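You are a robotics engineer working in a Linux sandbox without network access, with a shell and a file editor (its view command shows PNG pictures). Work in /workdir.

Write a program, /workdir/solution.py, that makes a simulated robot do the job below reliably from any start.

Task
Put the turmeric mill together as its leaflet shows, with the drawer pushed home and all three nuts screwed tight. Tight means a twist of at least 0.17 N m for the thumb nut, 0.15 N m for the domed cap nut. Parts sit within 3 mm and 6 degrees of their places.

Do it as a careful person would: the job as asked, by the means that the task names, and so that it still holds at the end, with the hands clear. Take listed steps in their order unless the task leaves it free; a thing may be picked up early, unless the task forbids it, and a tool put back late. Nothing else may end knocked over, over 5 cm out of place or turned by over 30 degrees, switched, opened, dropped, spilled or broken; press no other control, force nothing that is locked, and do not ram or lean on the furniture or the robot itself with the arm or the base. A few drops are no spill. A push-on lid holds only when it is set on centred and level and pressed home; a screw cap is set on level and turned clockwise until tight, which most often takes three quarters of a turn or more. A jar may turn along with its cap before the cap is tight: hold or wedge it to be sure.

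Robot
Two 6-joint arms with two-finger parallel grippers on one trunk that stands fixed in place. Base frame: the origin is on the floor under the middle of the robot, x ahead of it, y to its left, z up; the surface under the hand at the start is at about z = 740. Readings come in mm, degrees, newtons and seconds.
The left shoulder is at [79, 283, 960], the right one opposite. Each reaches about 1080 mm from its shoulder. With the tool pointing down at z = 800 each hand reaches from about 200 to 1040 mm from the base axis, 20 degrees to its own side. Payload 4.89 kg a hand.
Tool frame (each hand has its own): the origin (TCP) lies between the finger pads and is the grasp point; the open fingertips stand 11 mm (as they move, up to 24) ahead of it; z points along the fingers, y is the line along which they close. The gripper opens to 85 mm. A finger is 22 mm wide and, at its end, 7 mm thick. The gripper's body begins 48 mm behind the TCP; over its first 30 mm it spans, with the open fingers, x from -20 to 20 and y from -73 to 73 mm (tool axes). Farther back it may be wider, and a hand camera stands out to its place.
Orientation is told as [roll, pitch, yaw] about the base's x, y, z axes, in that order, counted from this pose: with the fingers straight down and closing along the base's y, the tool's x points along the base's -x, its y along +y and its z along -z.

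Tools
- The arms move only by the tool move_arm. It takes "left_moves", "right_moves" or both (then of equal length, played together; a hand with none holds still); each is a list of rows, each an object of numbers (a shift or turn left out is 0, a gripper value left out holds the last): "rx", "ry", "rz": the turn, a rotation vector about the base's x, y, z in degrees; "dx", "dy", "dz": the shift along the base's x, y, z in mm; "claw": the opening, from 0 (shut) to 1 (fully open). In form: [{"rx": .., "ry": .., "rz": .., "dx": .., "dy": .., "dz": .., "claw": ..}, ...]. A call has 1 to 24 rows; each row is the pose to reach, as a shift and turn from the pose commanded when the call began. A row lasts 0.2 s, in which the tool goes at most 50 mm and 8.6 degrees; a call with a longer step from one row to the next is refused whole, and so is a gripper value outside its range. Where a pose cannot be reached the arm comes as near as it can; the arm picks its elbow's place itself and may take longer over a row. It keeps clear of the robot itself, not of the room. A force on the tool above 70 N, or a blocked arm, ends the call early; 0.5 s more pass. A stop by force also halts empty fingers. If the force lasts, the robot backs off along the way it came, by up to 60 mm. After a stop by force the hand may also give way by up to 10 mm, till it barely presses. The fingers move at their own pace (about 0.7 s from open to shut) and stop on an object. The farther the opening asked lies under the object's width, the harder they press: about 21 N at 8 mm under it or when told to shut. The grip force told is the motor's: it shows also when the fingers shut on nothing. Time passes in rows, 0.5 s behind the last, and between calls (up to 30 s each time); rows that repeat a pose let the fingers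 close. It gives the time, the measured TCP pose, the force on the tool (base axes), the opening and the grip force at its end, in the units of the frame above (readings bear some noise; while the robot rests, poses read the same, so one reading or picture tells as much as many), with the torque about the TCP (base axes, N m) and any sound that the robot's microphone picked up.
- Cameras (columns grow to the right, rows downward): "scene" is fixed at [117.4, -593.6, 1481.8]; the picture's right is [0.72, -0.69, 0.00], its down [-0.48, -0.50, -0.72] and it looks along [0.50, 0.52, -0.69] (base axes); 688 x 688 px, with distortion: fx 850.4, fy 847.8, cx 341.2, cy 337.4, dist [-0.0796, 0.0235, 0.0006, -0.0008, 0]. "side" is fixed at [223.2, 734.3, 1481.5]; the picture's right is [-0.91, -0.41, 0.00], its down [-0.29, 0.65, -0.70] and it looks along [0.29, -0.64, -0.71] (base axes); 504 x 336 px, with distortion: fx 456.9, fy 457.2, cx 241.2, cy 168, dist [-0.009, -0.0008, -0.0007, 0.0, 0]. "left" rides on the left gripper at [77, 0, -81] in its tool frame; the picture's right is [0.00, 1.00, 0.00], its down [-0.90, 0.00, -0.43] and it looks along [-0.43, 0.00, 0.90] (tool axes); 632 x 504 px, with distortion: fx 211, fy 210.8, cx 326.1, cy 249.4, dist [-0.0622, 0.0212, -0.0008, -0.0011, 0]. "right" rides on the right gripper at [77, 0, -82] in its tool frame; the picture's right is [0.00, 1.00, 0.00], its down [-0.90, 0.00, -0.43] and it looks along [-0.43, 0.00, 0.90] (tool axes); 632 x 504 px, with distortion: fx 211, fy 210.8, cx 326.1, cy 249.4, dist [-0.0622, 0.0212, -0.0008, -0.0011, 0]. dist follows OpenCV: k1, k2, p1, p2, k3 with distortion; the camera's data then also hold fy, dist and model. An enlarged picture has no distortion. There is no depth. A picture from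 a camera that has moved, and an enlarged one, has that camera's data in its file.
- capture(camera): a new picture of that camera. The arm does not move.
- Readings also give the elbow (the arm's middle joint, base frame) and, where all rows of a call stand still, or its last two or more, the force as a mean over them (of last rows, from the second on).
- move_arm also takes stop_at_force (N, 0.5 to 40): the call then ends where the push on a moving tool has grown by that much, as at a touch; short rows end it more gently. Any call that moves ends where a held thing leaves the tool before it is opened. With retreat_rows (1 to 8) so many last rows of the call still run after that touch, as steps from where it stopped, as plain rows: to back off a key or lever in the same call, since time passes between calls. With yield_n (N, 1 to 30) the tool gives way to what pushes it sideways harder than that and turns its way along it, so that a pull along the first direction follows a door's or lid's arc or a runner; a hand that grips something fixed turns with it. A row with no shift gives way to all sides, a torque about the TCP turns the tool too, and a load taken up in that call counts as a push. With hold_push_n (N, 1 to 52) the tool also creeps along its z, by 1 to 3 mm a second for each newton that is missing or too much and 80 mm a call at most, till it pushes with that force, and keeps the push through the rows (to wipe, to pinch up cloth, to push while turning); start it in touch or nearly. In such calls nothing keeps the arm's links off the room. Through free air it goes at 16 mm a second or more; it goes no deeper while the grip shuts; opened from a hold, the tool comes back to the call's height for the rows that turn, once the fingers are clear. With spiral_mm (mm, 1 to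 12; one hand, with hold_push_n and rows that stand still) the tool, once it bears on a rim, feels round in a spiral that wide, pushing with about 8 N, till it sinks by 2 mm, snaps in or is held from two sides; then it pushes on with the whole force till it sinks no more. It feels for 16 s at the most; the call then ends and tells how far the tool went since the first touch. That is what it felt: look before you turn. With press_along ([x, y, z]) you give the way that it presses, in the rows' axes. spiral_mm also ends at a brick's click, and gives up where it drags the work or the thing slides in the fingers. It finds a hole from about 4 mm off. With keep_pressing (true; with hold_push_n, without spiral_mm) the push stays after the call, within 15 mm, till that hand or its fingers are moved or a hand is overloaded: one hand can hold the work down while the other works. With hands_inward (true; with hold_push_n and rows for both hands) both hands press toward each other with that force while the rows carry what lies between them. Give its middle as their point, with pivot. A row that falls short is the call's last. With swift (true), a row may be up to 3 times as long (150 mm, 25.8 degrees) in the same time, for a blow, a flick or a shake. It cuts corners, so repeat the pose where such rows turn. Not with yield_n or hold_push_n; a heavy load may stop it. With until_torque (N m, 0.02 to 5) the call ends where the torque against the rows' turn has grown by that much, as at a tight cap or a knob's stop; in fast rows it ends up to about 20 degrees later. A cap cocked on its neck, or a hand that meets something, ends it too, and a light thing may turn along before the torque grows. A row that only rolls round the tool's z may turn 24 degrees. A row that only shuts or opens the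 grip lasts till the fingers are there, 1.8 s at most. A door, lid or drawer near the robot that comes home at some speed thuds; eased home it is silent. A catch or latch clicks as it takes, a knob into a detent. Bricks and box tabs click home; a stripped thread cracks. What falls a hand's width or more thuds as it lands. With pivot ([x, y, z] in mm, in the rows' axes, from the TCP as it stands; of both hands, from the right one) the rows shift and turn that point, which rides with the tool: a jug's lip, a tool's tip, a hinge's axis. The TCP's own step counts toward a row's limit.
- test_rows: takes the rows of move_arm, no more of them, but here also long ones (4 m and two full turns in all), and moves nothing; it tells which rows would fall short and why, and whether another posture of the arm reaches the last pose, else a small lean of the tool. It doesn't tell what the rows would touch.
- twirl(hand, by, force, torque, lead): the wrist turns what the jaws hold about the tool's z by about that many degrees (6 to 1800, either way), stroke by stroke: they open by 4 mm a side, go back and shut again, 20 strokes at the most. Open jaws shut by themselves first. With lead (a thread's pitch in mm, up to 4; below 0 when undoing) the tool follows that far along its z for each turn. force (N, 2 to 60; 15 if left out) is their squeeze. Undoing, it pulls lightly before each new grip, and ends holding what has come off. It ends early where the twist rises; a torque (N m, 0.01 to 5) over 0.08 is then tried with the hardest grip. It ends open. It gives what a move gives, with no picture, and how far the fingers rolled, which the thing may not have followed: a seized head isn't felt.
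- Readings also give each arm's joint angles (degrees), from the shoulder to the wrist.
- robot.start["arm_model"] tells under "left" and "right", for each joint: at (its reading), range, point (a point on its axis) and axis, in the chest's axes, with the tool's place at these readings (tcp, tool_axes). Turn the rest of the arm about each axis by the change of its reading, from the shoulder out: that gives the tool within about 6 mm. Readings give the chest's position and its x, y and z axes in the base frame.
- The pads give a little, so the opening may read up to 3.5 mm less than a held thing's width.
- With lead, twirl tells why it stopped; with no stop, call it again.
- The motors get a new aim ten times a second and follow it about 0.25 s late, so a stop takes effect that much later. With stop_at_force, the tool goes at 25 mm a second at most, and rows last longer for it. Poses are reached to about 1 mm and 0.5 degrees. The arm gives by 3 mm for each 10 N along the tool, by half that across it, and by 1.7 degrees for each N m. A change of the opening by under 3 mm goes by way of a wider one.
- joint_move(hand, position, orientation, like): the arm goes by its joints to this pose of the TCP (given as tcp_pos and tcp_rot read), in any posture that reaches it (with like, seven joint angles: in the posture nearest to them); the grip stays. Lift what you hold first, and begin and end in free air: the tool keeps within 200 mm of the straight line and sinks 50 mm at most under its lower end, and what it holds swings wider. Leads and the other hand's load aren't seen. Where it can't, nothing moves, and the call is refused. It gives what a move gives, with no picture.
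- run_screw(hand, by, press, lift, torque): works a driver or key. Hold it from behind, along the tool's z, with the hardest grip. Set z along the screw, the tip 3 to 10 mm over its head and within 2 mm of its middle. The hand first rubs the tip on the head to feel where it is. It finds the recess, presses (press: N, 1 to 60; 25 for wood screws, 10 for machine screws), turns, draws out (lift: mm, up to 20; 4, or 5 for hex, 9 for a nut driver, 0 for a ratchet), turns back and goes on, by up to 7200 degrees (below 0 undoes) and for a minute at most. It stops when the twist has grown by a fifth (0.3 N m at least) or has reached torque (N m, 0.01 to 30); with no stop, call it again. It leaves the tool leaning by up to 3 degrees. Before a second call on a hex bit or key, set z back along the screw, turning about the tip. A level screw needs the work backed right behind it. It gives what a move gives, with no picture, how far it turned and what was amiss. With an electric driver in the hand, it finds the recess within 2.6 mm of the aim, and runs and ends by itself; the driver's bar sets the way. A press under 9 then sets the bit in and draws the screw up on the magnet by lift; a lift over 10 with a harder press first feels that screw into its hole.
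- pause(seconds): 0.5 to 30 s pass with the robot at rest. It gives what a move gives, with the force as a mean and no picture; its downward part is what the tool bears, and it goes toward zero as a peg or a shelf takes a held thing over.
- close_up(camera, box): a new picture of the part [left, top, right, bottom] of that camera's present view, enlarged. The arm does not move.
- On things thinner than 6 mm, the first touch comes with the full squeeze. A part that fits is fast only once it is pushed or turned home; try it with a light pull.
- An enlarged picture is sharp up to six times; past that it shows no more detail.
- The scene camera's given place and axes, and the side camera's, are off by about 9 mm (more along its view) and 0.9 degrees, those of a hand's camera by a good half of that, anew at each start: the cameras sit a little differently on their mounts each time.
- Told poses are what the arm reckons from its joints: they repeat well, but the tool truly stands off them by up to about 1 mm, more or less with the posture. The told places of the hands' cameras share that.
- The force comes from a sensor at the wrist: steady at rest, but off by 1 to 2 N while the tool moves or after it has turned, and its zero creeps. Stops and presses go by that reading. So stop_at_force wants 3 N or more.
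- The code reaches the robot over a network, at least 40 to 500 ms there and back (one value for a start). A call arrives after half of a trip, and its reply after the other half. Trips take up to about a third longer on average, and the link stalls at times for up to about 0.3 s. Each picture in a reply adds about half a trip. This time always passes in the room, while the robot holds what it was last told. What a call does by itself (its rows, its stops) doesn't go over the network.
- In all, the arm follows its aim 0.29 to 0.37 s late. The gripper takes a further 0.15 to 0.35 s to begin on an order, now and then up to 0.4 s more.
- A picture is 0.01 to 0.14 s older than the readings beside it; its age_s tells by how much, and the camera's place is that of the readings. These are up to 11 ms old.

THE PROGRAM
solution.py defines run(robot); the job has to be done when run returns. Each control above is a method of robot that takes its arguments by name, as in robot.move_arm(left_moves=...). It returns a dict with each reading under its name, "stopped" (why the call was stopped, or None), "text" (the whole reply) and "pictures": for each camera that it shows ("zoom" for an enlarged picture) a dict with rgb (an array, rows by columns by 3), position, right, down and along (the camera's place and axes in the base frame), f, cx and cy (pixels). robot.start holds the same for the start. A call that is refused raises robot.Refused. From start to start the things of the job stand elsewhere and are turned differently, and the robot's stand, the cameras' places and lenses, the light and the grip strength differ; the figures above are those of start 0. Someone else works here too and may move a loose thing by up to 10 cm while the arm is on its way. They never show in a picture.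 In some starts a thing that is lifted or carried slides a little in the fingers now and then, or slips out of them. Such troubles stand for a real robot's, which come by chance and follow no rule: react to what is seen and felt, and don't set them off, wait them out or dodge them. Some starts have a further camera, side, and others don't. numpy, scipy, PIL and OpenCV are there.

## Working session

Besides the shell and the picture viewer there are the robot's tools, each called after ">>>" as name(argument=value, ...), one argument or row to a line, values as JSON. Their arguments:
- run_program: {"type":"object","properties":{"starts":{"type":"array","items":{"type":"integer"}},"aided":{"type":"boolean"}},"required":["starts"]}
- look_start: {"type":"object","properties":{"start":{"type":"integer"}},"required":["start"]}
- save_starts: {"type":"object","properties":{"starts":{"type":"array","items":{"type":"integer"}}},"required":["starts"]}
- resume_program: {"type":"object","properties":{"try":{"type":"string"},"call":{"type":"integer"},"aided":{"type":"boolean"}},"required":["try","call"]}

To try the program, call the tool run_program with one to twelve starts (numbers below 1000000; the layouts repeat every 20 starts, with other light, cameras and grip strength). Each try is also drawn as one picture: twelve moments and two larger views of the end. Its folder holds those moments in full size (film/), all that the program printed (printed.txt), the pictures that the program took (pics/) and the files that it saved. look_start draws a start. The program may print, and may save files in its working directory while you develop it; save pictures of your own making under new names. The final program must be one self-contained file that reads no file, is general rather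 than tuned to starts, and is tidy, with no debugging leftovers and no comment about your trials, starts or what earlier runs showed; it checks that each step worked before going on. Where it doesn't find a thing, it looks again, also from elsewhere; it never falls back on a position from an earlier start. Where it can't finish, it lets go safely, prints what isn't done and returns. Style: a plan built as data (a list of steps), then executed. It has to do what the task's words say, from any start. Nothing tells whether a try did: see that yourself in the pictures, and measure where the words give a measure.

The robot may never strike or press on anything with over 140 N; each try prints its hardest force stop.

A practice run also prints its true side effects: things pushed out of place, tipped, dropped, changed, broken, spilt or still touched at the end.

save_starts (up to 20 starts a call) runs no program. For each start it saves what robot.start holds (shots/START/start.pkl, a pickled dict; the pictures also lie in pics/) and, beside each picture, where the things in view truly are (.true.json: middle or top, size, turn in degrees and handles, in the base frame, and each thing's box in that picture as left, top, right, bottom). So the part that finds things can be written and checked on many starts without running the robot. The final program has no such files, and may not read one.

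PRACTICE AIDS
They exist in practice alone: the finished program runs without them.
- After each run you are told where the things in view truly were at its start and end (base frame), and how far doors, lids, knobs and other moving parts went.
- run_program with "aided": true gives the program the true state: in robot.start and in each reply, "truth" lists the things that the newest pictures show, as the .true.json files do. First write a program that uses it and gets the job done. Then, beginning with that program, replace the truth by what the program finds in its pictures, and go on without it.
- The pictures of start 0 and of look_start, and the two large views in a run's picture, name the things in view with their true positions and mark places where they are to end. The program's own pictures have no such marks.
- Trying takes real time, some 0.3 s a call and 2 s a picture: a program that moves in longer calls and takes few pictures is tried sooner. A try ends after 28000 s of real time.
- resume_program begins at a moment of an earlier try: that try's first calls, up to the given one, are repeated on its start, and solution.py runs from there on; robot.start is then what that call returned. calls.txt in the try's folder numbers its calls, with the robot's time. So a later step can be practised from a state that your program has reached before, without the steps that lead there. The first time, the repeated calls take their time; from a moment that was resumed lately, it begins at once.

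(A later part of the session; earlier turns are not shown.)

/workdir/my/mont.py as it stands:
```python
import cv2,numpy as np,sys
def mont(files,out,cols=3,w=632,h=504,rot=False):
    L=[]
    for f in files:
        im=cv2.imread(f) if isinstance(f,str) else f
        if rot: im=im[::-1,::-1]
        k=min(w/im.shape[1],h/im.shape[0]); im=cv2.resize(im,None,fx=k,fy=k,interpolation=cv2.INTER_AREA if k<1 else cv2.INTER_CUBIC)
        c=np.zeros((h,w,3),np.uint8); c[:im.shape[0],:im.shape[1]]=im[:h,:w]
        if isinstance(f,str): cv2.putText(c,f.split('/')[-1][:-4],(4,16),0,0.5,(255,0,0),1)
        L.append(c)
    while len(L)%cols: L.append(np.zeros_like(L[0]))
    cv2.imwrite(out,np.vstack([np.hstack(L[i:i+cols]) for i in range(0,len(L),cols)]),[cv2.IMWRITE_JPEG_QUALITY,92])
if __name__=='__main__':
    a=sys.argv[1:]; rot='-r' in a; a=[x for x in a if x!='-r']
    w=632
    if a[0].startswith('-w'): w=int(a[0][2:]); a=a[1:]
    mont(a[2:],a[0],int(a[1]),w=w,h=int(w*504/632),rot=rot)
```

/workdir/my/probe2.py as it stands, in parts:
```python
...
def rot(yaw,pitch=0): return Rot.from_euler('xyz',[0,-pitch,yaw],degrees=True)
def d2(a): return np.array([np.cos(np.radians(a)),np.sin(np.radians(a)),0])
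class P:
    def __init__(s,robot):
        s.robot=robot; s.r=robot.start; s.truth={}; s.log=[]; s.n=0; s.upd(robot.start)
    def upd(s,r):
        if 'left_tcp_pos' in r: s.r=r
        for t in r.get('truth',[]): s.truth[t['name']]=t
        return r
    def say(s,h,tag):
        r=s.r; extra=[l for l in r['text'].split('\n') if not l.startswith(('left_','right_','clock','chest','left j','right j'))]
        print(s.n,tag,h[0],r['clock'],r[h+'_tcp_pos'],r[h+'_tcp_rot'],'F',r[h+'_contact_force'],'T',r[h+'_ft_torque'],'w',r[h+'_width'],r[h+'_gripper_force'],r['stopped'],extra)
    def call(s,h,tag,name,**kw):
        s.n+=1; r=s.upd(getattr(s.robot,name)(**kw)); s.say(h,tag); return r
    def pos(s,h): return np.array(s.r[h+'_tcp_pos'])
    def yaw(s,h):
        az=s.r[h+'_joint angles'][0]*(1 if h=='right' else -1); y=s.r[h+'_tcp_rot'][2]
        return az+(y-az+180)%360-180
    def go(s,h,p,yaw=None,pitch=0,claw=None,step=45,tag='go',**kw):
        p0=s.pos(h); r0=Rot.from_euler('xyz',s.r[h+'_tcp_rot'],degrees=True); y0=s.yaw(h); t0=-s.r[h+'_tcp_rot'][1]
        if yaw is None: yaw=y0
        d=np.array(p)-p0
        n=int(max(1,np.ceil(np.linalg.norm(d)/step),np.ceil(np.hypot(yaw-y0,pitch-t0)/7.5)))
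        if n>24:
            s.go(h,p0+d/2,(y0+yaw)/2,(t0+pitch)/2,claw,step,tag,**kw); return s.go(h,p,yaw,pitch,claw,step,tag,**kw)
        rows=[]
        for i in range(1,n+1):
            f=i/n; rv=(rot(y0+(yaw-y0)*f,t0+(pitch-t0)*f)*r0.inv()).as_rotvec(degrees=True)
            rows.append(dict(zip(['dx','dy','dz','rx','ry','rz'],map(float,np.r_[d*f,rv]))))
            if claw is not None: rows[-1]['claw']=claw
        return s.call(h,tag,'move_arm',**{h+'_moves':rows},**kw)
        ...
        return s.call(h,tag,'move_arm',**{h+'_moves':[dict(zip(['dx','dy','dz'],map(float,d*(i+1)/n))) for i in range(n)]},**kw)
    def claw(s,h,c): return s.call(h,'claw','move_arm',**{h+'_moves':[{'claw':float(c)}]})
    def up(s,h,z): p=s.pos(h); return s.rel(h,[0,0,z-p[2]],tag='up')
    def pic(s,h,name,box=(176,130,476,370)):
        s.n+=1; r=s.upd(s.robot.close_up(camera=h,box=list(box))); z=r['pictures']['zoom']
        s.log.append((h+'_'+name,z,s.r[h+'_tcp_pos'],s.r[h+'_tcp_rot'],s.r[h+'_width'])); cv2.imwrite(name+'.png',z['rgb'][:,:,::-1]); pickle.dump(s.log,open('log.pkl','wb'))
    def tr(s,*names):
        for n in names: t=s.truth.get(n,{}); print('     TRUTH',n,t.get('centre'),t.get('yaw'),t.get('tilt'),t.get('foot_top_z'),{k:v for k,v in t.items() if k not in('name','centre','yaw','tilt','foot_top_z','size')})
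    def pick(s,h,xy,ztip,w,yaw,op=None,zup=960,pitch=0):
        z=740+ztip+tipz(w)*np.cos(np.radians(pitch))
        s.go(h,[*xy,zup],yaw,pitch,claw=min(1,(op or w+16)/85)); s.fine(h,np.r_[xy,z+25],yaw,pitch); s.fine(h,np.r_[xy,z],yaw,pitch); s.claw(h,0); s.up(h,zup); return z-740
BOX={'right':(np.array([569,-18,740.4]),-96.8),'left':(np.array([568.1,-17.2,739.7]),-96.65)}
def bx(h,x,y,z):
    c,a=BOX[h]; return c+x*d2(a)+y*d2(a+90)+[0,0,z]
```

```bash
cd /workdir; cat $(ls -d runs/* | tail -1)/printed.txt | cut -c1-150 | head -45
```

```text
1 go r 1.5 [559.9, -99.6, 1000.4] [-0.2, 0.0, 0.0] F [-0.2, -0.6, -0.5] T [0.08, -0.07, -0.01] w 85.3 0.0 None []
[0.2, 0, 0, 0, 0, 0] 1 {} step err [-0.1  0.   0.   0.2 -0.1  0. ] abs err [-0.2  0.4  0.4  0.  -0.1  0. ]
[0.2, 0, 0, 0, 0, 0] 1 {} step err [-0.2  0.   0.   0.   0.   0. ] abs err [-0.4  0.4  0.4  0.  -0.1  0. ]
[-0.2, 0, 0, 0, 0, 0] 1 {} step err [0.2 0.  0.  0.  0.  0. ] abs err [-0.2  0.4  0.4  0.  -0.1  0. ]
[-0.2, 0, 0, 0, 0, 0] 1 {} step err [0.2 0.  0.  0.  0.  0. ] abs err [ 0.   0.4  0.4  0.  -0.1  0. ]
[0.5, 0, 0, 0, 0, 0] 1 {} step err [ 0.1 -0.6 -0.1  0.   0.   0. ] abs err [ 0.1 -0.2  0.3  0.  -0.1  0. ]
[0.5, 0, 0, 0, 0, 0] 1 {} step err [-0.6  0.1  0.   0.   0.   0. ] abs err [-0.5 -0.1  0.3  0.  -0.1  0. ]
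[-0.5, 0, 0, 0, 0, 0] 1 {} step err [0.5 0.  0.  0.  0.  0. ] abs err [ 0.  -0.1  0.3  0.  -0.1  0. ]
[-0.5, 0, 0, 0, 0, 0] 1 {} step err [ 0.   0.5 -0.1  0.   0.   0. ] abs err [ 0.   0.4  0.2  0.  -0.1  0. ]
[1, 0, 0, 0, 0, 0] 1 {} step err [-0.2 -0.9  0.1  0.   0.   0. ] abs err [-0.2 -0.5  0.3  0.  -0.1  0. ]
[1, 0, 0, 0, 0, 0] 1 {} step err [ 0.3  0.4 -0.1  0.   0.   0. ] abs err [ 0.1 -0.1  0.2  0.  -0.1  0. ]
[-1, 0, 0, 0, 0, 0] 1 {} step err [-0.6  0.1  0.1  0.   0.   0. ] abs err [-0.5  0.   0.3  0.  -0.1  0. ]
[-1, 0, 0, 0, 0, 0] 1 {} step err [0.7 0.3 0.1 0.  0.  0. ] abs err [ 0.2  0.3  0.4  0.  -0.1  0. ]
[2, 0, 0, 0, 0, 0] 1 {} step err [ 0.2 -0.5  0.2  0.   0.   0. ] abs err [ 0.4 -0.2  0.6  0.  -0.1  0. ]
[2, 0, 0, 0, 0, 0] 1 {} step err [-0.7  0.  -0.1  0.   0.   0. ] abs err [-0.3 -0.2  0.5  0.  -0.1  0. ]
[-2, 0, 0, 0, 0, 0] 1 {} step err [ 0.4 -0.3  0.   0.   0.   0. ] abs err [ 0.1 -0.5  0.5  0.  -0.1  0. ]
[-2, 0, 0, 0, 0, 0] 1 {} step err [-0.1  1.  -0.3  0.   0.   0. ] abs err [ 0.   0.5  0.2  0.  -0.1  0. ]
[5, 0, 0, 0, 0, 0] 1 {} step err [ 0.2 -0.8 -0.3  0.   0.1  0. ] abs err [ 0.2 -0.3 -0.1  0.   0.   0. ]
[5, 0, 0, 0, 0, 0] 1 {} step err [-0.4  0.3  0.1 -0.1  0.   0. ] abs err [-0.2  0.   0.  -0.1  0.   0. ]
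[-5, 0, 0, 0, 0, 0] 1 {} step err [ 0.7  0.   0.4  0.1 -0.1  0. ] abs err [ 0.5  0.   0.4  0.  -0.1  0. ]
[-5, 0, 0, 0, 0, 0] 1 {} step err [-0.5  0.6 -0.4 -0.1  0.   0. ] abs err [ 0.   0.6  0.  -0.1 -0.1  0. ]
[20, 0, 0, 0, 0, 0] 1 {} step err [ 0.  -0.8  0.1  0.   0.1  0. ] abs err [ 0.  -0.2  0.1 -0.1  0.   0. ]
[20, 0, 0, 0, 0, 0] 1 {} step err [0.  0.2 0.1 0.1 0.  0. ] abs err [0.  0.  0.2 0.  0.  0. ]
[-20, 0, 0, 0, 0, 0] 1 {} step err [-0.1 -0.4 -0.1  0.  -0.1  0. ] abs err [-0.1 -0.4  0.1  0.  -0.1  0. ]
[-20, 0, 0, 0, 0, 0] 1 {} step err [ 0.1  0.2 -0.5  0.   0.   0. ] abs err [ 0.  -0.2 -0.4  0.  -0.1  0. ]
[0, 0, 0.5, 0, 0, 0] 1 {} step err [0.2 0.  0.7 0.  0.  0. ] abs err [ 0.2 -0.2  0.3  0.  -0.1  0. ]
[0, 0, 0.5, 0, 0, 0] 1 {} step err [ 0.   0.  -0.5  0.   0.   0. ] abs err [ 0.2 -0.2 -0.2  0.  -0.1  0. ]
[0, 0, -0.5, 0, 0, 0] 1 {} step err [0.  0.  0.5 0.  0.  0. ] abs err [ 0.2 -0.2  0.3  0.  -0.1  0. ]
[0, 0, -0.5, 0, 0, 0] 1 {} step err [-0.1  0.1 -0.5  0.   0.1  0. ] abs err [ 0.1 -0.1 -0.2  0.   0.   0. ]
[0, 0, 3, 0, 0, 0] 1 {} step err [ 0.   0.1  0.3  0.  -0.1  0. ] abs err [ 0.1  0.   0.1  0.  -0.1  0. ]
[0, 0, 3, 0, 0, 0] 1 {} step err [0.  0.  0.1 0.  0.1 0. ] abs err [0.1 0.  0.2 0.  0.  0. ]
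[0, 0, -3, 0, 0, 0] 1 {} step err [ 0.2 -0.1 -0.3  0.  -0.1  0. ] abs err [ 0.3 -0.1 -0.1  0.  -0.1  0. ]
[0, 0, -3, 0, 0, 0] 1 {} step err [-0.1  0.2  0.   0.   0.1  0. ] abs err [ 0.2  0.1 -0.1  0.   0.   0. ]
[0, 0, 0, 0, 0.1, 0] 1 {} step err [ 0.1  0.   0.1  0.  -0.2  0. ] abs err [ 0.3  0.1  0.   0.  -0.2  0. ]
[0, 0, 0, 0, 0.1, 0] 1 {} step err [ 0.   0.  -0.1  0.  -0.1  0. ] abs err [ 0.3  0.1 -0.1  0.  -0.3  0. ]
[0, 0, 0, 0, -0.1, 0] 1 {} step err [0.  0.  0.1 0.  0.1 0. ] abs err [ 0.3  0.1  0.   0.  -0.2  0. ]
[0, 0, 0, 0, -0.1, 0] 1 {} step err [0.  0.  0.  0.  0.1 0. ] abs err [ 0.3  0.1  0.   0.  -0.1  0. ]
[0, 0, 0, 0, 0.3, 0] 1 {} step err [ 0.   0.   0.   0.  -0.3  0. ] abs err [ 0.3  0.1  0.   0.  -0.4  0. ]
[0, 0, 0, 0, 0.3, 0] 1 {} step err [ 0.2  0.   0.1 -0.1  0.5  0. ] abs err [ 0.5  0.1  0.1 -0.1  0.1  0. ]
[0, 0, 0, 0, -0.3, 0] 1 {} step err [-0.1  0.  -0.1  0.   0.3  0. ] abs err [ 0.4  0.1  0.  -0.1  0.4  0. ]
[0, 0, 0, 0, -0.3, 0] 1 {} step err [-0.2  0.  -0.1  0.1 -0.5  0. ] abs err [ 0.2  0.1 -0.1  0.  -0.1  0. ]
[0, 0, 0, 0, 1, 0] 1 {} step err [ 0.2  0.   0.3  0.  -0.2  0. ] abs err [ 0.4  0.1  0.2  0.  -0.3  0. ]
[0, 0, 0, 0, 1, 0] 1 {} step err [ 0.1 -0.1 -0.1 -0.1  0.2  0. ] abs err [ 0.5  0.   0.1 -0.1 -0.1  0. ]
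[0, 0, 0, 0, -1, 0] 1 {} step err [0.1 0.1 0.1 0.1 0.1 0. ] abs err [0.6 0.1 0.2 0.  0.  0. ]
[0, 0, 0, 0, -1, 0] 1 {} step err [-0.3 -0.1 -0.3  0.  -0.1  0. ] abs err [ 0.3  0.  -0.1  0.  -0.1  0. ]
```

```bash
cd /workdir
python3 - <<'E'
s=open('my/probe2.py').read()
s=s.replace("s.n=0; s.upd(robot.start)","s.n=0; s.upd(robot.start); s.cmd={}; s.sync('left'); s.sync('right')")
a=s.index("    def go(s,h"); b=s.index("    def claw(s,h,c)")
s=s[:a]+'''    def sync(s,h): s.cmd[h]=[s.pos(h),Rot.from_euler('xyz',s.r[h+'_tcp_rot'],degrees=True)]
    def go(s,h,p,yaw=None,pitch=None,claw=None,step=45,tag='go',turn=7.5,**kw):
        p0,r0=s.cmd[h]; e=r0.as_euler('xyz',degrees=True); y0=s.yaw(h); y0+=(e[2]-y0+180)%360-180; t0=-e[1]
        if yaw is None: yaw=y0
        if pitch is None: pitch=t0 if abs(t0)>3 else 0
        d=np.array(p)-p0
        n=int(max(1,np.ceil(np.linalg.norm(d)/step),np.ceil(np.hypot(yaw-y0,pitch-t0)/turn)))
        if n>24:
            r=s.go(h,p0+d/2,(y0+yaw)/2,(t0+pitch)/2,claw,step,tag,turn,**kw)
            return r if r['stopped'] else s.go(h,p,yaw,pitch,claw,step,tag,turn,**kw)
        rows=[]
        for i in range(1,n+1):
            f=i/n; rv=(rot(y0+(yaw-y0)*f,t0+(pitch-t0)*f)*r0.inv()).as_rotvec(degrees=True)
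            rows.append(dict(zip(['dx','dy','dz','rx','ry','rz'],map(float,np.r_[d*f,rv]))))
            if claw is not None: rows[-1]['claw']=claw
        r=s.call(h,tag,'move_arm',**{h+'_moves':rows},**kw)
        if r['stopped'] or 'hold_push_n' in kw: s.sync(h)
        else:
            s.cmd[h]=[np.array(p,float),rot(yaw,pitch)]
            if not kw: s.cmd[h][0]=s.cmd[h][0]+0.25*(s.pos(h)-p)
        return r
    def fine(s,h,p,yaw,pitch=0,claw=None):
        s.go(h,p,yaw,pitch,claw)
    def rel(s,h,d,step=45,tag='rel',**kw): return s.go(h,s.cmd[h][0]+d,step=step,tag=tag,**kw)
    def twirl(s,h,**kw): r=s.call(h,'twirl'+str(kw),'twirl',hand=h,**kw); s.sync(h); return r
'''+s[b:]
s=s.replace("r[h+'_gripper_force'],r['stopped'],extra)","r[h+'_gripper_force'],'STOP' if r['stopped'] else '',[e.split('; the commanded')[0] for e in extra] or '')")
open('my/probe2.py','w').write(s)
E
cat my/probe2.py > solution.py; cat >> solution.py <<'E'
def run(robot):
    s=P(robot); h='right'; a=BOX[h][1]
    pit=-30; yw=-90; off=3*np.array([*(-d2(yw)[:2]*np.sin(np.radians(pit))),np.cos(np.radians(pit))])+[0,0,46]
    H=np.array([541.4,-197.2,740.3])
    s.go(h,H+off+[0,0,200],yw,pit); s.go(h,H+off+[0,0,40],yw,pit); s.pic(h,'hop_above',(116,0,536,336)); s.go(h,H+off,yw,pit,step=10,stop_at_force=5); s.claw(h,0); s.up(h,1020); s.pic(h,'hop_held',(116,100,536,436)); s.tr('mill hopper')
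    yw-=.35
    s.go(h,bx(h,0,0,220)+off,yw,pit); s.go(h,bx(h,0,0,100)+off,yw,pit); s.pic(h,'hop_over',(116,100,536,436))
    s.rel(h,[0,0,-27],step=2,stop_at_force=6);  s.pic(h,'hop_in',(116,100,536,436)); s.tr('mill hopper','burr shaft'); s.claw(h,1); s.up(h,1020); s.pic(h,'hop_done',(116,100,536,436)); s.tr('mill hopper','burr shaft')
    s.go(h,[415.7,-140.8,1020],0,0)
    s.go(h,[415.7,-140.8,800],0,0,claw=.45); s.go(h,[415.7,-140.8,740+5+24.5],0,0)
    for by in (40,100,170,400):
        r=s.twirl(h,by=by); print(r['right_joint angles'],[k for k in r if not k.startswith(('left','right'))]); s.pic(h,'tw'); print([t for t in s.upd(robot.capture(camera=h))['truth'] if t['name']=='thumb nut'])
E
```

```text
(no output)
```

>>> resume_program(
  try="005_start0",
  call=95,
  aided=true,
)

```text
start 0: the program ran to its end; ended at 268 s after 30 calls; force stops 0; side effects: none; picture: runs/007_start0/film.png
truly, at the start (base frame, mm): mill box middle [568.0, -17.0, 787.0], turned -97.0 degrees; mill drawer middle [603.0, 161.0, 761.0], turned -9.0 degrees; ring burr middle [437.0, 213.0, 755.0], turned 56.0 degrees; burr shaft middle [729.0, 121.0, 803.0], turned -95.0 degrees; mill hopper middle [541.0, -196.0, 766.0], turned -96.0 degrees; hopper lid middle [547.0, 312.0, 753.0], turned 160.0 degrees; grind collar middle [708.0, 204.0, 746.0], turned -127.0 degrees; mill crank middle [701.0, -150.0, 758.0], turned 114.0 degrees; thumb nut middle [357.0, -22.0, 748.0], turned 46.0 degrees; thumb nut middle [415.0, -140.0, 748.0], turned 44.0 degrees; domed cap nut middle [446.0, 17.0, 750.0], turned -54.0 degrees; compress cloth middle [773.0, 625.0, 749.0], its own corners [[662.0, 769.0, 741.0], [856.0, 767.0, 744.0], [868.0, 497.0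, 741.0], [669.0, 489.0, 741.0]], 45% lying open; day turntable middle [590.0, -425.0, 767.0], turned -90.0 degrees; mill leaflet middle [874.0, -99.0, 873.0], turned -92.0 degrees
truly, at the end (base frame, mm): mill box middle [568.0, -17.0, 787.0], turned -97.0 degrees; mill drawer middle [537.0, -13.0, 773.0], turned -97.0 degrees; ring burr middle [568.0, -17.0, 815.0], turned 56.0 degrees; burr shaft middle [568.0, -16.0, 863.0], turned -97.0 degrees; mill hopper middle [569.0, -16.0, 844.0], turned -97.0 degrees; hopper lid middle [547.0, 312.0, 753.0], turned 160.0 degrees; grind collar middle [708.0, 204.0, 746.0], turned -127.0 degrees; mill crank middle [701.0, -150.0, 758.0], turned 114.0 degrees; thumb nut middle [357.0, -22.0, 748.0], turned 46.0 degrees; thumb nut middle [415.0, -140.0, 748.0], turned 47.0 degrees; domed cap nut middle [401.0, 110.0, 750.0], turned -54.0 degrees; day turntable middle [590.0, -425.0, 767.0], turned -90.0 degrees
.0  
18 go r 186.0 [415.9, -140.8, 769.9] [-0.1, 0.0, -0.1] F [-2.2, -0.6, 3.9] T [0.1, -0.21, 0.09] w 38.0 0.1  
19 twirl{'by': 40} r 193.1 [415.5, -140.8, 770.0] [0.0, 0.0, -40.2] F [-0.9, 0.4, 1.6] T [-0.03, -0.06, 0.08] w 35.6 0.0  ['fingers rolled: 40.0', 'strokes: 1']
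[20.9, 20.4, 0.0, 131.7, 152.0, 90.0, 61.1] ['stopped', 'text', 'clock', 'chest position', 'chest axes', 'fingers rolled', 'strokes', 'truth', 'pictures']
[{'name': 'thumb nut', 'centre': [357.0, -22.0, 748.0], 'size': [24.0, 23.0, 16.0], 'yaw': 46.0, 'tilt': 0, 'foot_top_z': [740.0, 756.0]}, {'name': 'thumb nut', 'centre': [415.0, -140.0, 748.0], 'size': [24.0, 23.0, 16.0], 'yaw': 3.0, 'tilt': 0, 'foot_top_z': [740.0, 756.0]}]
21 twirl{'by': 100} r 209.9 [415.6, -141.0, 770.0] [-0.1, 0.0, -79.8] F [-0.2, 0.6, 1.0] T [-0.09, -0.04, 0.02] w 35.9 0.1  ['fingers rolled: 100.0', 'strokes: 3']
[20.9, 20.4, 0.0, 131.7, 152.0, 90.0, 100.6] ['stopped', 'text', 'clock', 'chest position', 'chest axes', 'fingers rolled', 'strokes', 'truth', 'pictures']
[{'name': 'thumb nut', 'centre': [357.0, -22.0, 748.0], 'size': [24.0, 23.0, 16.0], 'yaw': 46.0, 'tilt': 0, 'foot_top_z': [740.0, 756.0]}, {'name': 'thumb nut', 'centre': [415.0, -141.0, 748.0], 'size': [24.0, 23.0, 16.0], 'yaw': -97.0, 'tilt': 0, 'foot_top_z': [740.0, 756.0]}]
23 twirl{'by': 170} r 227.9 [415.3, -141.0, 770.2] [-0.1, -0.2, -130.1] F [0.6, 1.1, 0.0] T [-0.16, 0.05, 0.02] w 36.9 0.1  ['fingers rolled: 170.0', 'strokes: 2']
[20.9, 20.3, 0.0, 131.6, 151.7, 90.0, 150.9] ['stopped', 'text', 'clock', 'chest position', 'chest axes', 'fingers rolled', 'strokes', 'truth', 'pictures']
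[{'name': 'thumb nut', 'centre': [357.0, -22.0, 748.0], 'size': [24.0, 23.0, 16.0], 'yaw': 46.0, 'tilt': 0, 'foot_top_z': [740.0, 756.0]}, {'name': 'thumb nut', 'centre': [415.0, -140.0, 748.0], 'size': [24.0, 23.0, 16.0], 'yaw': 92.0, 'tilt': 0, 'foot_top_z': [740.0, 756.0]}]
25 twirl{'by': 400} r 267.1 [414.8, -140.6, 770.6] [-0.2, -0.6, 9.9] F [-2.5, -0.7, 4.4] T [0.13, -0.23, 0.08] w 36.4 0.0  ['fingers rolled: 400.0', 'strokes: 4']
[21.2, 20.2, 0.0, 132.1, 152.9, 90.3, 11.3] ['stopped', 'text', 'clock', 'chest position', 'chest axes', 'fingers rolled', 'strokes', 'truth', 'pictures']
[{'name': 'thumb nut', 'centre': [357.0, -22.0, 748.0], 'size': [24.0, 23.0, 16.0], 'yaw': 46.0, 'tilt': 0, 'foot_top_z': [740.0, 756.0]}, {'name': 'thumb nut', 'centre': [415.0, -140.0, 748.0], 'size': [24.0, 23.0, 16.0], 'yaw': 47.0, 'tilt': 0, 'foot_top_z': [740.0, 756.0]}]
```

```bash
cd /workdir; d=$(ls -d runs/* | tail -1); echo $d; cd $d; cut -c1-330 printed.txt | head -24; python3 ../../my/mont.py -w474 ../../my/a.jpg 3 hop_above.png hop_held.png hop_over.png hop_in.png hop_done.png tw.png
```

```text
runs/007_start0
1 go r 156.2 [541.2, -198.6, 989.7] [-0.4, 30.2, -90.2] F [2.4, -0.7, -3.9] T [0.33, 0.15, 0.14] w 85.3 0.0  
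2 go r 158.1 [541.5, -198.7, 829.0] [-0.3, 30.3, -90.0] F [2.7, -0.7, -4.3] T [0.37, 0.2, 0.16] w 85.3 0.0  
4 go r 161.4 [541.3, -198.7, 789.1] [0.1, 29.9, -89.8] F [-0.5, 0.0, 1.0] T [-0.07, -0.07, -0.02] w 85.3 0.0  
5 claw r 163.6 [541.3, -199.0, 789.2] [0.1, 29.9, -89.9] F [0.0, -0.2, 0.4] T [-0.08, -0.12, -0.02] w 79.3 20.5  
6 up r 165.9 [541.1, -199.1, 1019.7] [0.1, 29.9, -89.9] F [-0.3, -0.8, -2.3] T [0.1, -0.02, 0.0] w 79.3 20.9  
     TRUTH mill hopper [541.0, -197.0, 997.0] -96.0 0 [971.0, 1023.0] {}
8 go r 168.4 [569.1, -18.9, 1008.5] [0.1, 29.9, -90.3] F [-0.2, -0.4, -2.4] T [0.06, -0.03, 0.0] w 79.3 20.8  
9 go r 170.0 [569.5, -18.7, 889.1] [0.2, 30.0, -90.2] F [0.0, -0.3, -1.8] T [0.0, -0.01, -0.01] w 79.3 21.5  
11 rel r 174.5 [569.2, -19.1, 867.1] [0.1, 29.9, -90.3] F [0.3, -0.1, -2.8] T [0.02, 0.03, 0.05] w 79.3 21.3 STOP ['stopped in row 14 (right hand): the force on the tool changed by as much as was asked']
     TRUTH mill hopper [569.0, -16.0, 844.0] -97.0 0 [818.0, 870.0] {}
     TRUTH burr shaft [568.0, -16.0, 863.0] -97.0 0 [800.0, 926.0] {}
13 claw r 176.6 [569.3, -19.1, 867.6] [0.2, 29.9, -90.3] F [0.4, -0.2, -0.2] T [0.04, 0.03, 0.04] w 85.3 0.0  
14 up r 178.4 [569.3, -19.2, 1019.4] [0.2, 29.9, -90.3] F [0.3, 0.4, -0.6] T [-0.04, 0.03, 0.05] w 85.3 0.0  
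     TRUTH mill hopper [569.0, -16.0, 844.0] -97.0 0 [818.0, 870.0] {}
     TRUTH burr shaft [568.0, -16.0, 863.0] -97.0 0 [800.0, 926.0] {}
16 go r 182.8 [416.0, -141.1, 1019.6] [-0.2, 0.2, -0.1] F [-1.9, 0.4, 3.8] T [-0.04, -0.11, 0.08] w 85.3 0.0  
17 go r 184.8 [415.4, -141.3, 800.1] [-0.2, 0.1, 0.0] F [-2.1, 0.0, 3.8] T [0.04, -0.19, 0.05] w 38.0 0.0  
18 go r 186.0 [415.9, -140.8, 769.9] [-0.1, 0.0, -0.1] F [-2.2, -0.6, 3.9] T [0.1, -0.21, 0.09] w 38.0 0.1  
19 twirl{'by': 40} r 193.1 [415.5, -140.8, 770.0] [0.0, 0.0, -40.2] F [-0.9, 0.4, 1.6] T [-0.03, -0.06, 0.08] w 35.6 0.0  ['fingers rolled: 40.0', 'strokes: 1']
[20.9, 20.4, 0.0, 131.7, 152.0, 90.0, 61.1] ['stopped', 'text', 'clock', 'chest position', 'chest axes', 'fingers rolled', 'strokes', 'truth', 'pictures']
[{'name': 'thumb nut', 'centre': [357.0, -22.0, 748.0], 'size': [24.0, 23.0, 16.0], 'yaw': 46.0, 'tilt': 0, 'foot_top_z': [740.0, 756.0]}, {'name': 'thumb nut', 'centre': [415.0, -140.0, 748.0], 'size': [24.0, 23.0, 16.0], 'yaw': 3.0, 'tilt': 0, 'foot_top_z': [740.0, 756.0]}]
21 twirl{'by': 100} r 209.9 [415.6, -141.0, 770.0] [-0.1, 0.0, -79.8] F [-0.2, 0.6, 1.0] T [-0.09, -0.04, 0.02] w 35.9 0.1  ['fingers rolled: 100.0', 'strokes: 3']
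[20.9, 20.4, 0.0, 131.7, 152.0, 90.0, 100.6] ['stopped', 'text', 'clock', 'chest position', 'chest axes', 'fingers rolled', 'strokes', 'truth', 'pictures']
[{'name': 'thumb nut', 'centre': [357.0, -22.0, 748.0], 'size': [24.0, 23.0, 16.0], 'yaw': 46.0, 'tilt': 0, 'foot_top_z': [740.0, 756.0]}, {'name': 'thumb nut', 'centre': [415.0, -141.0, 748.0], 'size': [24.0, 23.0, 16.0], 'yaw': -97.0, 'tilt': 0, 'foot_top_z': [740.0, 756.0]}]
```

View /workdir/my/a.jpg

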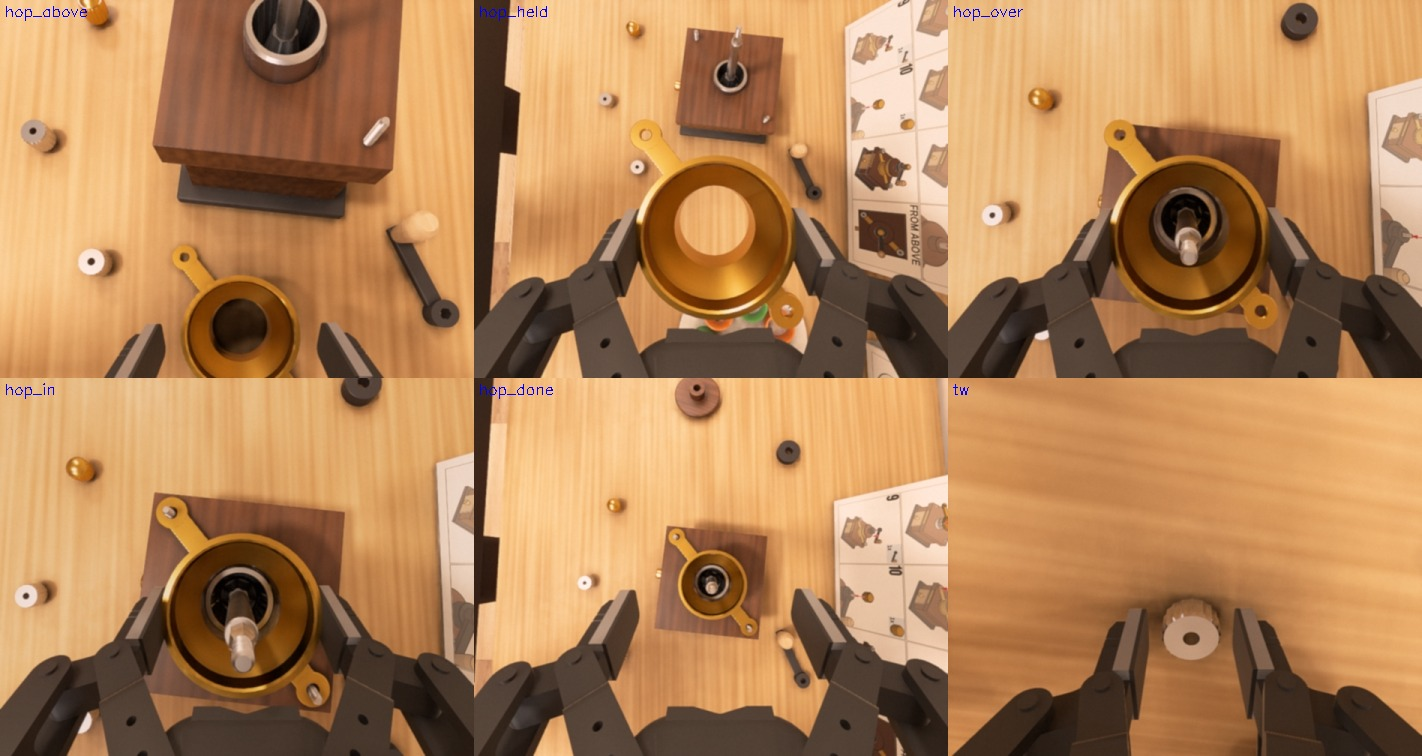

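```bash
cd /workdir; cat my/probe2.py > solution.py; cat >> solution.py <<'E'
def run(robot):
    s=P(robot); h='right'; a=BOX[h][1]
    def nut(name):
        s.pic(h,name); print('     TRUTH',[(t['centre'],t['yaw'],t['tilt']) for t in s.upd(robot.capture(camera=h))['truth'] if t['name']=='thumb nut']); s.n+=1
    s.go(h,[415.7,-140.8,860],0,0)
    z=s.pick(h,[415.7,-140.8],5,24,0,zup=900); nut('n_held')
    yc=-51.8
    s.go(h,bx(h,-150,-150,200),yc+40); s.go(h,bx(h,-56,-56,160),yc+40); s.go(h,bx(h,-56,-56,z+98),yc+40); nut('n_over')
    s.rel(h,[0,0,-16],step=1,stop_at_force=4); nut('n_on')
    for k in range(6):
        s.twirl(h,by=80,lead=1.0,torque=0.25); 
        if k in(0,2,5): nut(f'n_{k}')
        s.go(h,s.cmd[h][0],yc+40,turn=20)
E
```

```text
(no output)
```

>>> resume_program(
  try="007_start0",
  call=111,
  aided=true,
)

```text
start 0: the program ran to its end; ended at 271 s after 34 calls; force stops 0; side effects: none; picture: runs/008_start0/film.png
truly, at the start (base frame, mm): mill box middle [568.0, -17.0, 787.0], turned -97.0 degrees; mill drawer middle [603.0, 161.0, 761.0], turned -9.0 degrees; ring burr middle [437.0, 213.0, 755.0], turned 56.0 degrees; burr shaft middle [729.0, 121.0, 803.0], turned -95.0 degrees; mill hopper middle [541.0, -196.0, 766.0], turned -96.0 degrees; hopper lid middle [547.0, 312.0, 753.0], turned 160.0 degrees; grind collar middle [708.0, 204.0, 746.0], turned -127.0 degrees; mill crank middle [701.0, -150.0, 758.0], turned 114.0 degrees; thumb nut middle [357.0, -22.0, 748.0], turned 46.0 degrees; thumb nut middle [415.0, -140.0, 748.0], turned 44.0 degrees; domed cap nut middle [446.0, 17.0, 750.0], turned -54.0 degrees; compress cloth middle [773.0, 625.0, 749.0], its own corners [[662.0, 769.0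, 741.0], [856.0, 767.0, 744.0], [868.0, 497.0, 741.0], [669.0, 489.0, 741.0]], 45% lying open; day turntable middle [590.0, -425.0, 767.0], turned -90.0 degrees; mill leaflet middle [874.0, -99.0, 873.0], turned -92.0 degrees
truly, at the end (base frame, mm): mill box middle [568.0, -17.0, 787.0], turned -97.0 degrees; mill drawer middle [537.0, -13.0, 773.0], turned -97.0 degrees; ring burr middle [568.0, -17.0, 815.0], turned 56.0 degrees; burr shaft middle [568.0, -16.0, 863.0], turned -97.0 degrees; mill hopper middle [569.0, -16.0, 844.0], turned -97.0 degrees; hopper lid middle [547.0, 312.0, 753.0], turned 160.0 degrees; grind collar middle [708.0, 204.0, 746.0], turned -127.0 degrees; mill crank middle [701.0, -150.0, 758.0], turned 114.0 degrees; thumb nut middle [357.0, -22.0, 748.0], turned 46.0 degrees; thumb nut middle [519.0, 45.0, 835.0], turned -89.0 degrees; domed cap nut middle [401.0, 110.0, 750.0], turned -54.0 degrees; mill leaflet middle [874.0, -99.0, 873.0], turned -92.0 degrees
w 23.7 20.7  
11 go r 201.1 [519.8, 44.7, 868.2] [0.0, -0.3, -11.7] F [-1.9, 0.3, 2.9] T [-0.02, -0.17, 0.08] w 23.7 20.9  
     TRUTH [([357.0, -22.0, 748.0], 46.0, 0), ([519.0, 45.0, 846.0], 32.0, 0)]
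14 rel r 205.7 [520.0, 44.5, 857.7] [0.0, -0.3, -11.7] F [0.0, -0.1, 0.1] T [-0.01, 0.0, 0.01] w 23.1 20.9 STOP ['stopped in row 12 (right hand): the force on the tool changed by as much as was asked']
     TRUTH [([357.0, -22.0, 748.0], 46.0, 0), ([519.0, 45.0, 836.0], 30.0, 0)]
17 twirl{'by': 80, 'lead': 1.0, 'torque': 0.25} r 214.8 [519.8, 44.3, 857.5] [0.4, 0.1, -91.9] F [1.2, 0.8, -3.3] T [-0.13, 0.05, -0.03] w 35.6 0.1  ['fingers rolled: 80.0', 'strokes: 2']
     TRUTH [([357.0, -22.0, 748.0], 46.0, 0), ([519.0, 45.0, 836.0], -50.0, 0)]
20 go r 218.1 [519.8, 44.4, 857.7] [-0.4, 0.1, -11.6] F [0.0, -1.0, 0.0] T [0.15, 0.0, 0.0] w 35.6 0.0  
21 twirl{'by': 80, 'lead': 1.0, 'torque': 0.25} r 226.4 [519.9, 44.7, 857.7] [-0.1, -0.4, -91.6] F [1.6, 1.1, -2.9] T [-0.19, 0.12, -0.03] w 35.1 0.0  ['fingers rolled: 80.0', 'strokes: 2']
22 go r 228.2 [520.0, 44.8, 857.6] [-0.1, 0.0, -11.8] F [0.3, 0.4, -0.7] T [-0.07, 0.03, 0.0] w 35.1 0.0  
23 twirl{'by': 80, 'lead': 1.0, 'torque': 0.25} r 236.2 [519.9, 44.5, 857.4] [-0.2, 0.1, -92.0] F [2.1, 1.1, -3.2] T [-0.17, 0.16, -0.03] w 35.6 0.1  ['fingers rolled: 80.0', 'strokes: 2']
     TRUTH [([357.0, -22.0, 748.0], 46.0, 0), ([519.0, 45.0, 835.0], 152.0, 0)]
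26 go r 239.4 [519.7, 44.4, 857.3] [0.2, 0.2, -11.4] F [0.0, -0.2, -0.9] T [0.04, -0.01, -0.01] w 35.6 0.0  
27 twirl{'by': 80, 'lead': 1.0, 'torque': 0.25} r 247.7 [519.8, 44.5, 857.3] [0.1, 0.1, -91.7] F [1.2, 0.5, -2.8] T [-0.08, 0.06, -0.02] w 35.9 0.1  ['fingers rolled: 80.0', 'strokes: 2']
28 go r 249.7 [519.9, 44.5, 856.7] [0.1, 0.1, -11.5] F [0.1, 0.3, -0.5] T [-0.03, 0.0, 0.0] w 35.9 0.1  
29 twirl{'by': 80, 'lead': 1.0, 'torque': 0.25} r 258.0 [519.9, 44.4, 856.7] [-0.1, -0.1, -91.8] F [1.9, 0.5, -2.1] T [-0.11, 0.14, -0.01] w 36.9 0.1  ['fingers rolled: 80.0', 'strokes: 2']
30 go r 259.9 [519.9, 44.3, 856.8] [-0.1, -0.2, -11.7] F [0.3, -0.8, 0.0] T [0.1, 0.04, -0.01] w 36.9 0.0  
31 twirl{'by': 80, 'lead': 1.0, 'torque': 0.25} r 268.3 [519.9, 44.2, 856.7] [0.0, -0.1, -91.6] F [1.8, 0.2, -2.3] T [-0.04, 0.12, -0.02] w 35.1 0.1  ['fingers rolled: 80.0', 'strokes: 2']
     TRUTH [([357.0, -22.0, 748.0], 46.0, 0), ([519.0, 45.0, 835.0], -89.0, 0)]
34 go r 271.3 [519.5, 44.6, 856.7] [0.0, 0.3, -11.9] F [0.1, -0.1, 0.0] T [0.04, -0.02, -0.01] w 35.1 0.1
```

```bash
cd /workdir; d=$(ls -d runs/* | tail -1); echo $d; cd $d; cut -c1-330 printed.txt | head -24; tail -3 calls.txt; python3 ../../my/mont.py -w474 ../../my/a.jpg 3 n_held.png n_over.png n_on.png n_0.png n_2.png n_5.png
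```

```text
runs/008_start0
1 go r 184.6 [415.4, -141.0, 861.2] [0.1, 0.1, -0.1] F [-1.8, -0.7, 3.8] T [0.11, -0.13, 0.11] w 85.3 0.0  
2 go r 186.5 [415.3, -140.3, 900.2] [-0.1, 0.1, -0.1] F [-2.2, -0.5, 3.6] T [0.09, -0.19, 0.05] w 40.3 0.0  
3 go r 188.1 [415.4, -140.7, 794.5] [-0.1, 0.1, -0.1] F [-2.1, 0.1, 3.8] T [0.01, -0.17, 0.08] w 40.3 0.0  
4 go r 189.4 [416.2, -140.6, 769.5] [-0.1, 0.1, -0.1] F [-2.5, -0.3, 4.0] T [0.09, -0.22, 0.08] w 40.0 0.0  
5 claw r 191.0 [415.9, -140.7, 769.4] [-0.1, 0.1, -0.1] F [-2.3, -0.3, 3.8] T [0.09, -0.17, 0.08] w 23.7 20.7  
6 up r 192.7 [415.7, -140.6, 900.2] [-0.1, 0.1, -0.1] F [-2.1, 0.5, 1.8] T [-0.06, -0.19, 0.06] w 23.7 21.2  
     TRUTH [([357.0, -22.0, 748.0], 46.0, 0), ([415.0, -140.0, 879.0], 44.0, 0)]
9 go r 197.2 [438.3, 148.7, 940.7] [0.0, -0.3, -11.7] F [-2.5, 0.3, 2.9] T [-0.03, -0.25, 0.07] w 23.7 21.1  
10 go r 199.9 [519.5, 44.4, 900.7] [0.0, -0.3, -11.7] F [-2.2, 0.2, 3.0] T [-0.02, -0.19, 0.1] w 23.7 20.7  
11 go r 201.1 [519.8, 44.7, 868.2] [0.0, -0.3, -11.7] F [-1.9, 0.3, 2.9] T [-0.02, -0.17, 0.08] w 23.7 20.9  
     TRUTH [([357.0, -22.0, 748.0], 46.0, 0), ([519.0, 45.0, 846.0], 32.0, 0)]
14 rel r 205.7 [520.0, 44.5, 857.7] [0.0, -0.3, -11.7] F [0.0, -0.1, 0.1] T [-0.01, 0.0, 0.01] w 23.1 20.9 STOP ['stopped in row 12 (right hand): the force on the tool changed by as much as was asked']
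     TRUTH [([357.0, -22.0, 748.0], 46.0, 0), ([519.0, 45.0, 836.0], 30.0, 0)]
17 twirl{'by': 80, 'lead': 1.0, 'torque': 0.25} r 214.8 [519.8, 44.3, 857.5] [0.4, 0.1, -91.9] F [1.2, 0.8, -3.3] T [-0.13, 0.05, -0.03] w 35.6 0.1  ['fingers rolled: 80.0', 'strokes: 2']
     TRUTH [([357.0, -22.0, 748.0], 46.0, 0), ([519.0, 45.0, 836.0], -50.0, 0)]
20 go r 218.1 [519.8, 44.4, 857.7] [-0.4, 0.1, -11.6] F [0.0, -1.0, 0.0] T [0.15, 0.0, 0.0] w 35.6 0.0  
21 twirl{'by': 80, 'lead': 1.0, 'torque': 0.25} r 226.4 [519.9, 44.7, 857.7] [-0.1, -0.4, -91.6] F [1.6, 1.1, -2.9] T [-0.19, 0.12, -0.03] w 35.1 0.0  ['fingers rolled: 80.0', 'strokes: 2']
22 go r 228.2 [520.0, 44.8, 857.6] [-0.1, 0.0, -11.8] F [0.3, 0.4, -0.7] T [-0.07, 0.03, 0.0] w 35.1 0.0  
23 twirl{'by': 80, 'lead': 1.0, 'torque': 0.25} r 236.2 [519.9, 44.5, 857.4] [-0.2, 0.1, -92.0] F [2.1, 1.1, -3.2] T [-0.17, 0.16, -0.03] w 35.6 0.1  ['fingers rolled: 80.0', 'strokes: 2']
     TRUTH [([357.0, -22.0, 748.0], 46.0, 0), ([519.0, 45.0, 835.0], 152.0, 0)]
26 go r 239.4 [519.7, 44.4, 857.3] [0.2, 0.2, -11.4] F [0.0, -0.2, -0.9] T [0.04, -0.01, -0.01] w 35.6 0.0  
27 twirl{'by': 80, 'lead': 1.0, 'torque': 0.25} r 247.7 [519.8, 44.5, 857.3] [0.1, 0.1, -91.7] F [1.2, 0.5, -2.8] T [-0.08, 0.06, -0.02] w 35.9 0.1  ['fingers rolled: 80.0', 'strokes: 2']
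28 go r 249.7 [519.9, 44.5, 856.7] [0.1, 0.1, -11.5] F [0.1, 0.3, -0.5] T [-0.03, 0.0, 0.0] w 35.9 0.1  
29 twirl{'by': 80, 'lead': 1.0, 'torque': 0.25} r 258.0 [519.9, 44.4, 856.7] [-0.1, -0.1, -91.8] F [1.9, 0.5, -2.1] T [-0.11, 0.14, -0.01] w 36.9 0.1  ['fingers rolled: 80.0', 'strokes: 2']
143 268.7 s close_up
144 269.3 s capture
145 271.3 s move_arm
```

View /workdir/my/a.jpg

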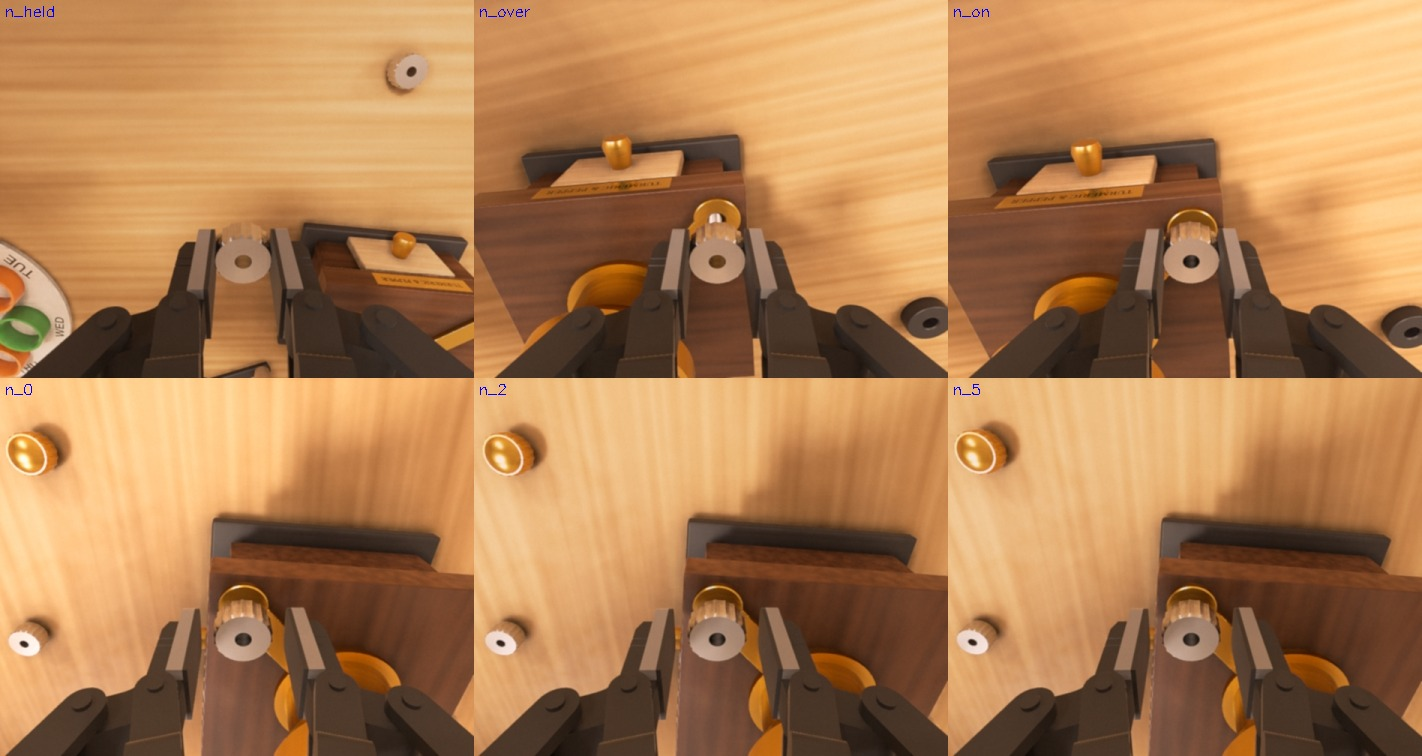

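```bash
cd /workdir; cat my/probe2.py > solution.py; cat >> solution.py <<'E'
def run(robot):
    s=P(robot); h='right'; a=BOX[h][1]
    def nut(name):
        s.pic(h,name); print('     TRUTH',[(t['centre'],t['yaw'],t['tilt']) for t in s.upd(robot.capture(camera=h))['truth'] if t['name']=='thumb nut']); s.n+=1
    yc=-51.8
    for k in range(30):
        r=s.twirl(h,by=80,lead=1.0,torque=0.25)
        if k%6==0: nut(f'n_{k}')
        if r['fingers rolled']<70 or r['stopped']: break
        s.go(h,s.cmd[h][0],yc+40,turn=20)
    print(r['text']); nut('n_end')
    s.go(h,s.cmd[h][0],yc+40,turn=20)
    r=s.twirl(h,by=80,lead=1.0,torque=0.25); nut('n_end2')
    s.go(h,s.cmd[h][0],yc+40,turn=20); s.claw(h,0)
    s.go(h,s.cmd[h][0],yc+20,turn=2,until_torque=0.22); nut('n_end3'); s.claw(h,.45)
    s.up(h,960)
E
```

```text
(no output)
```

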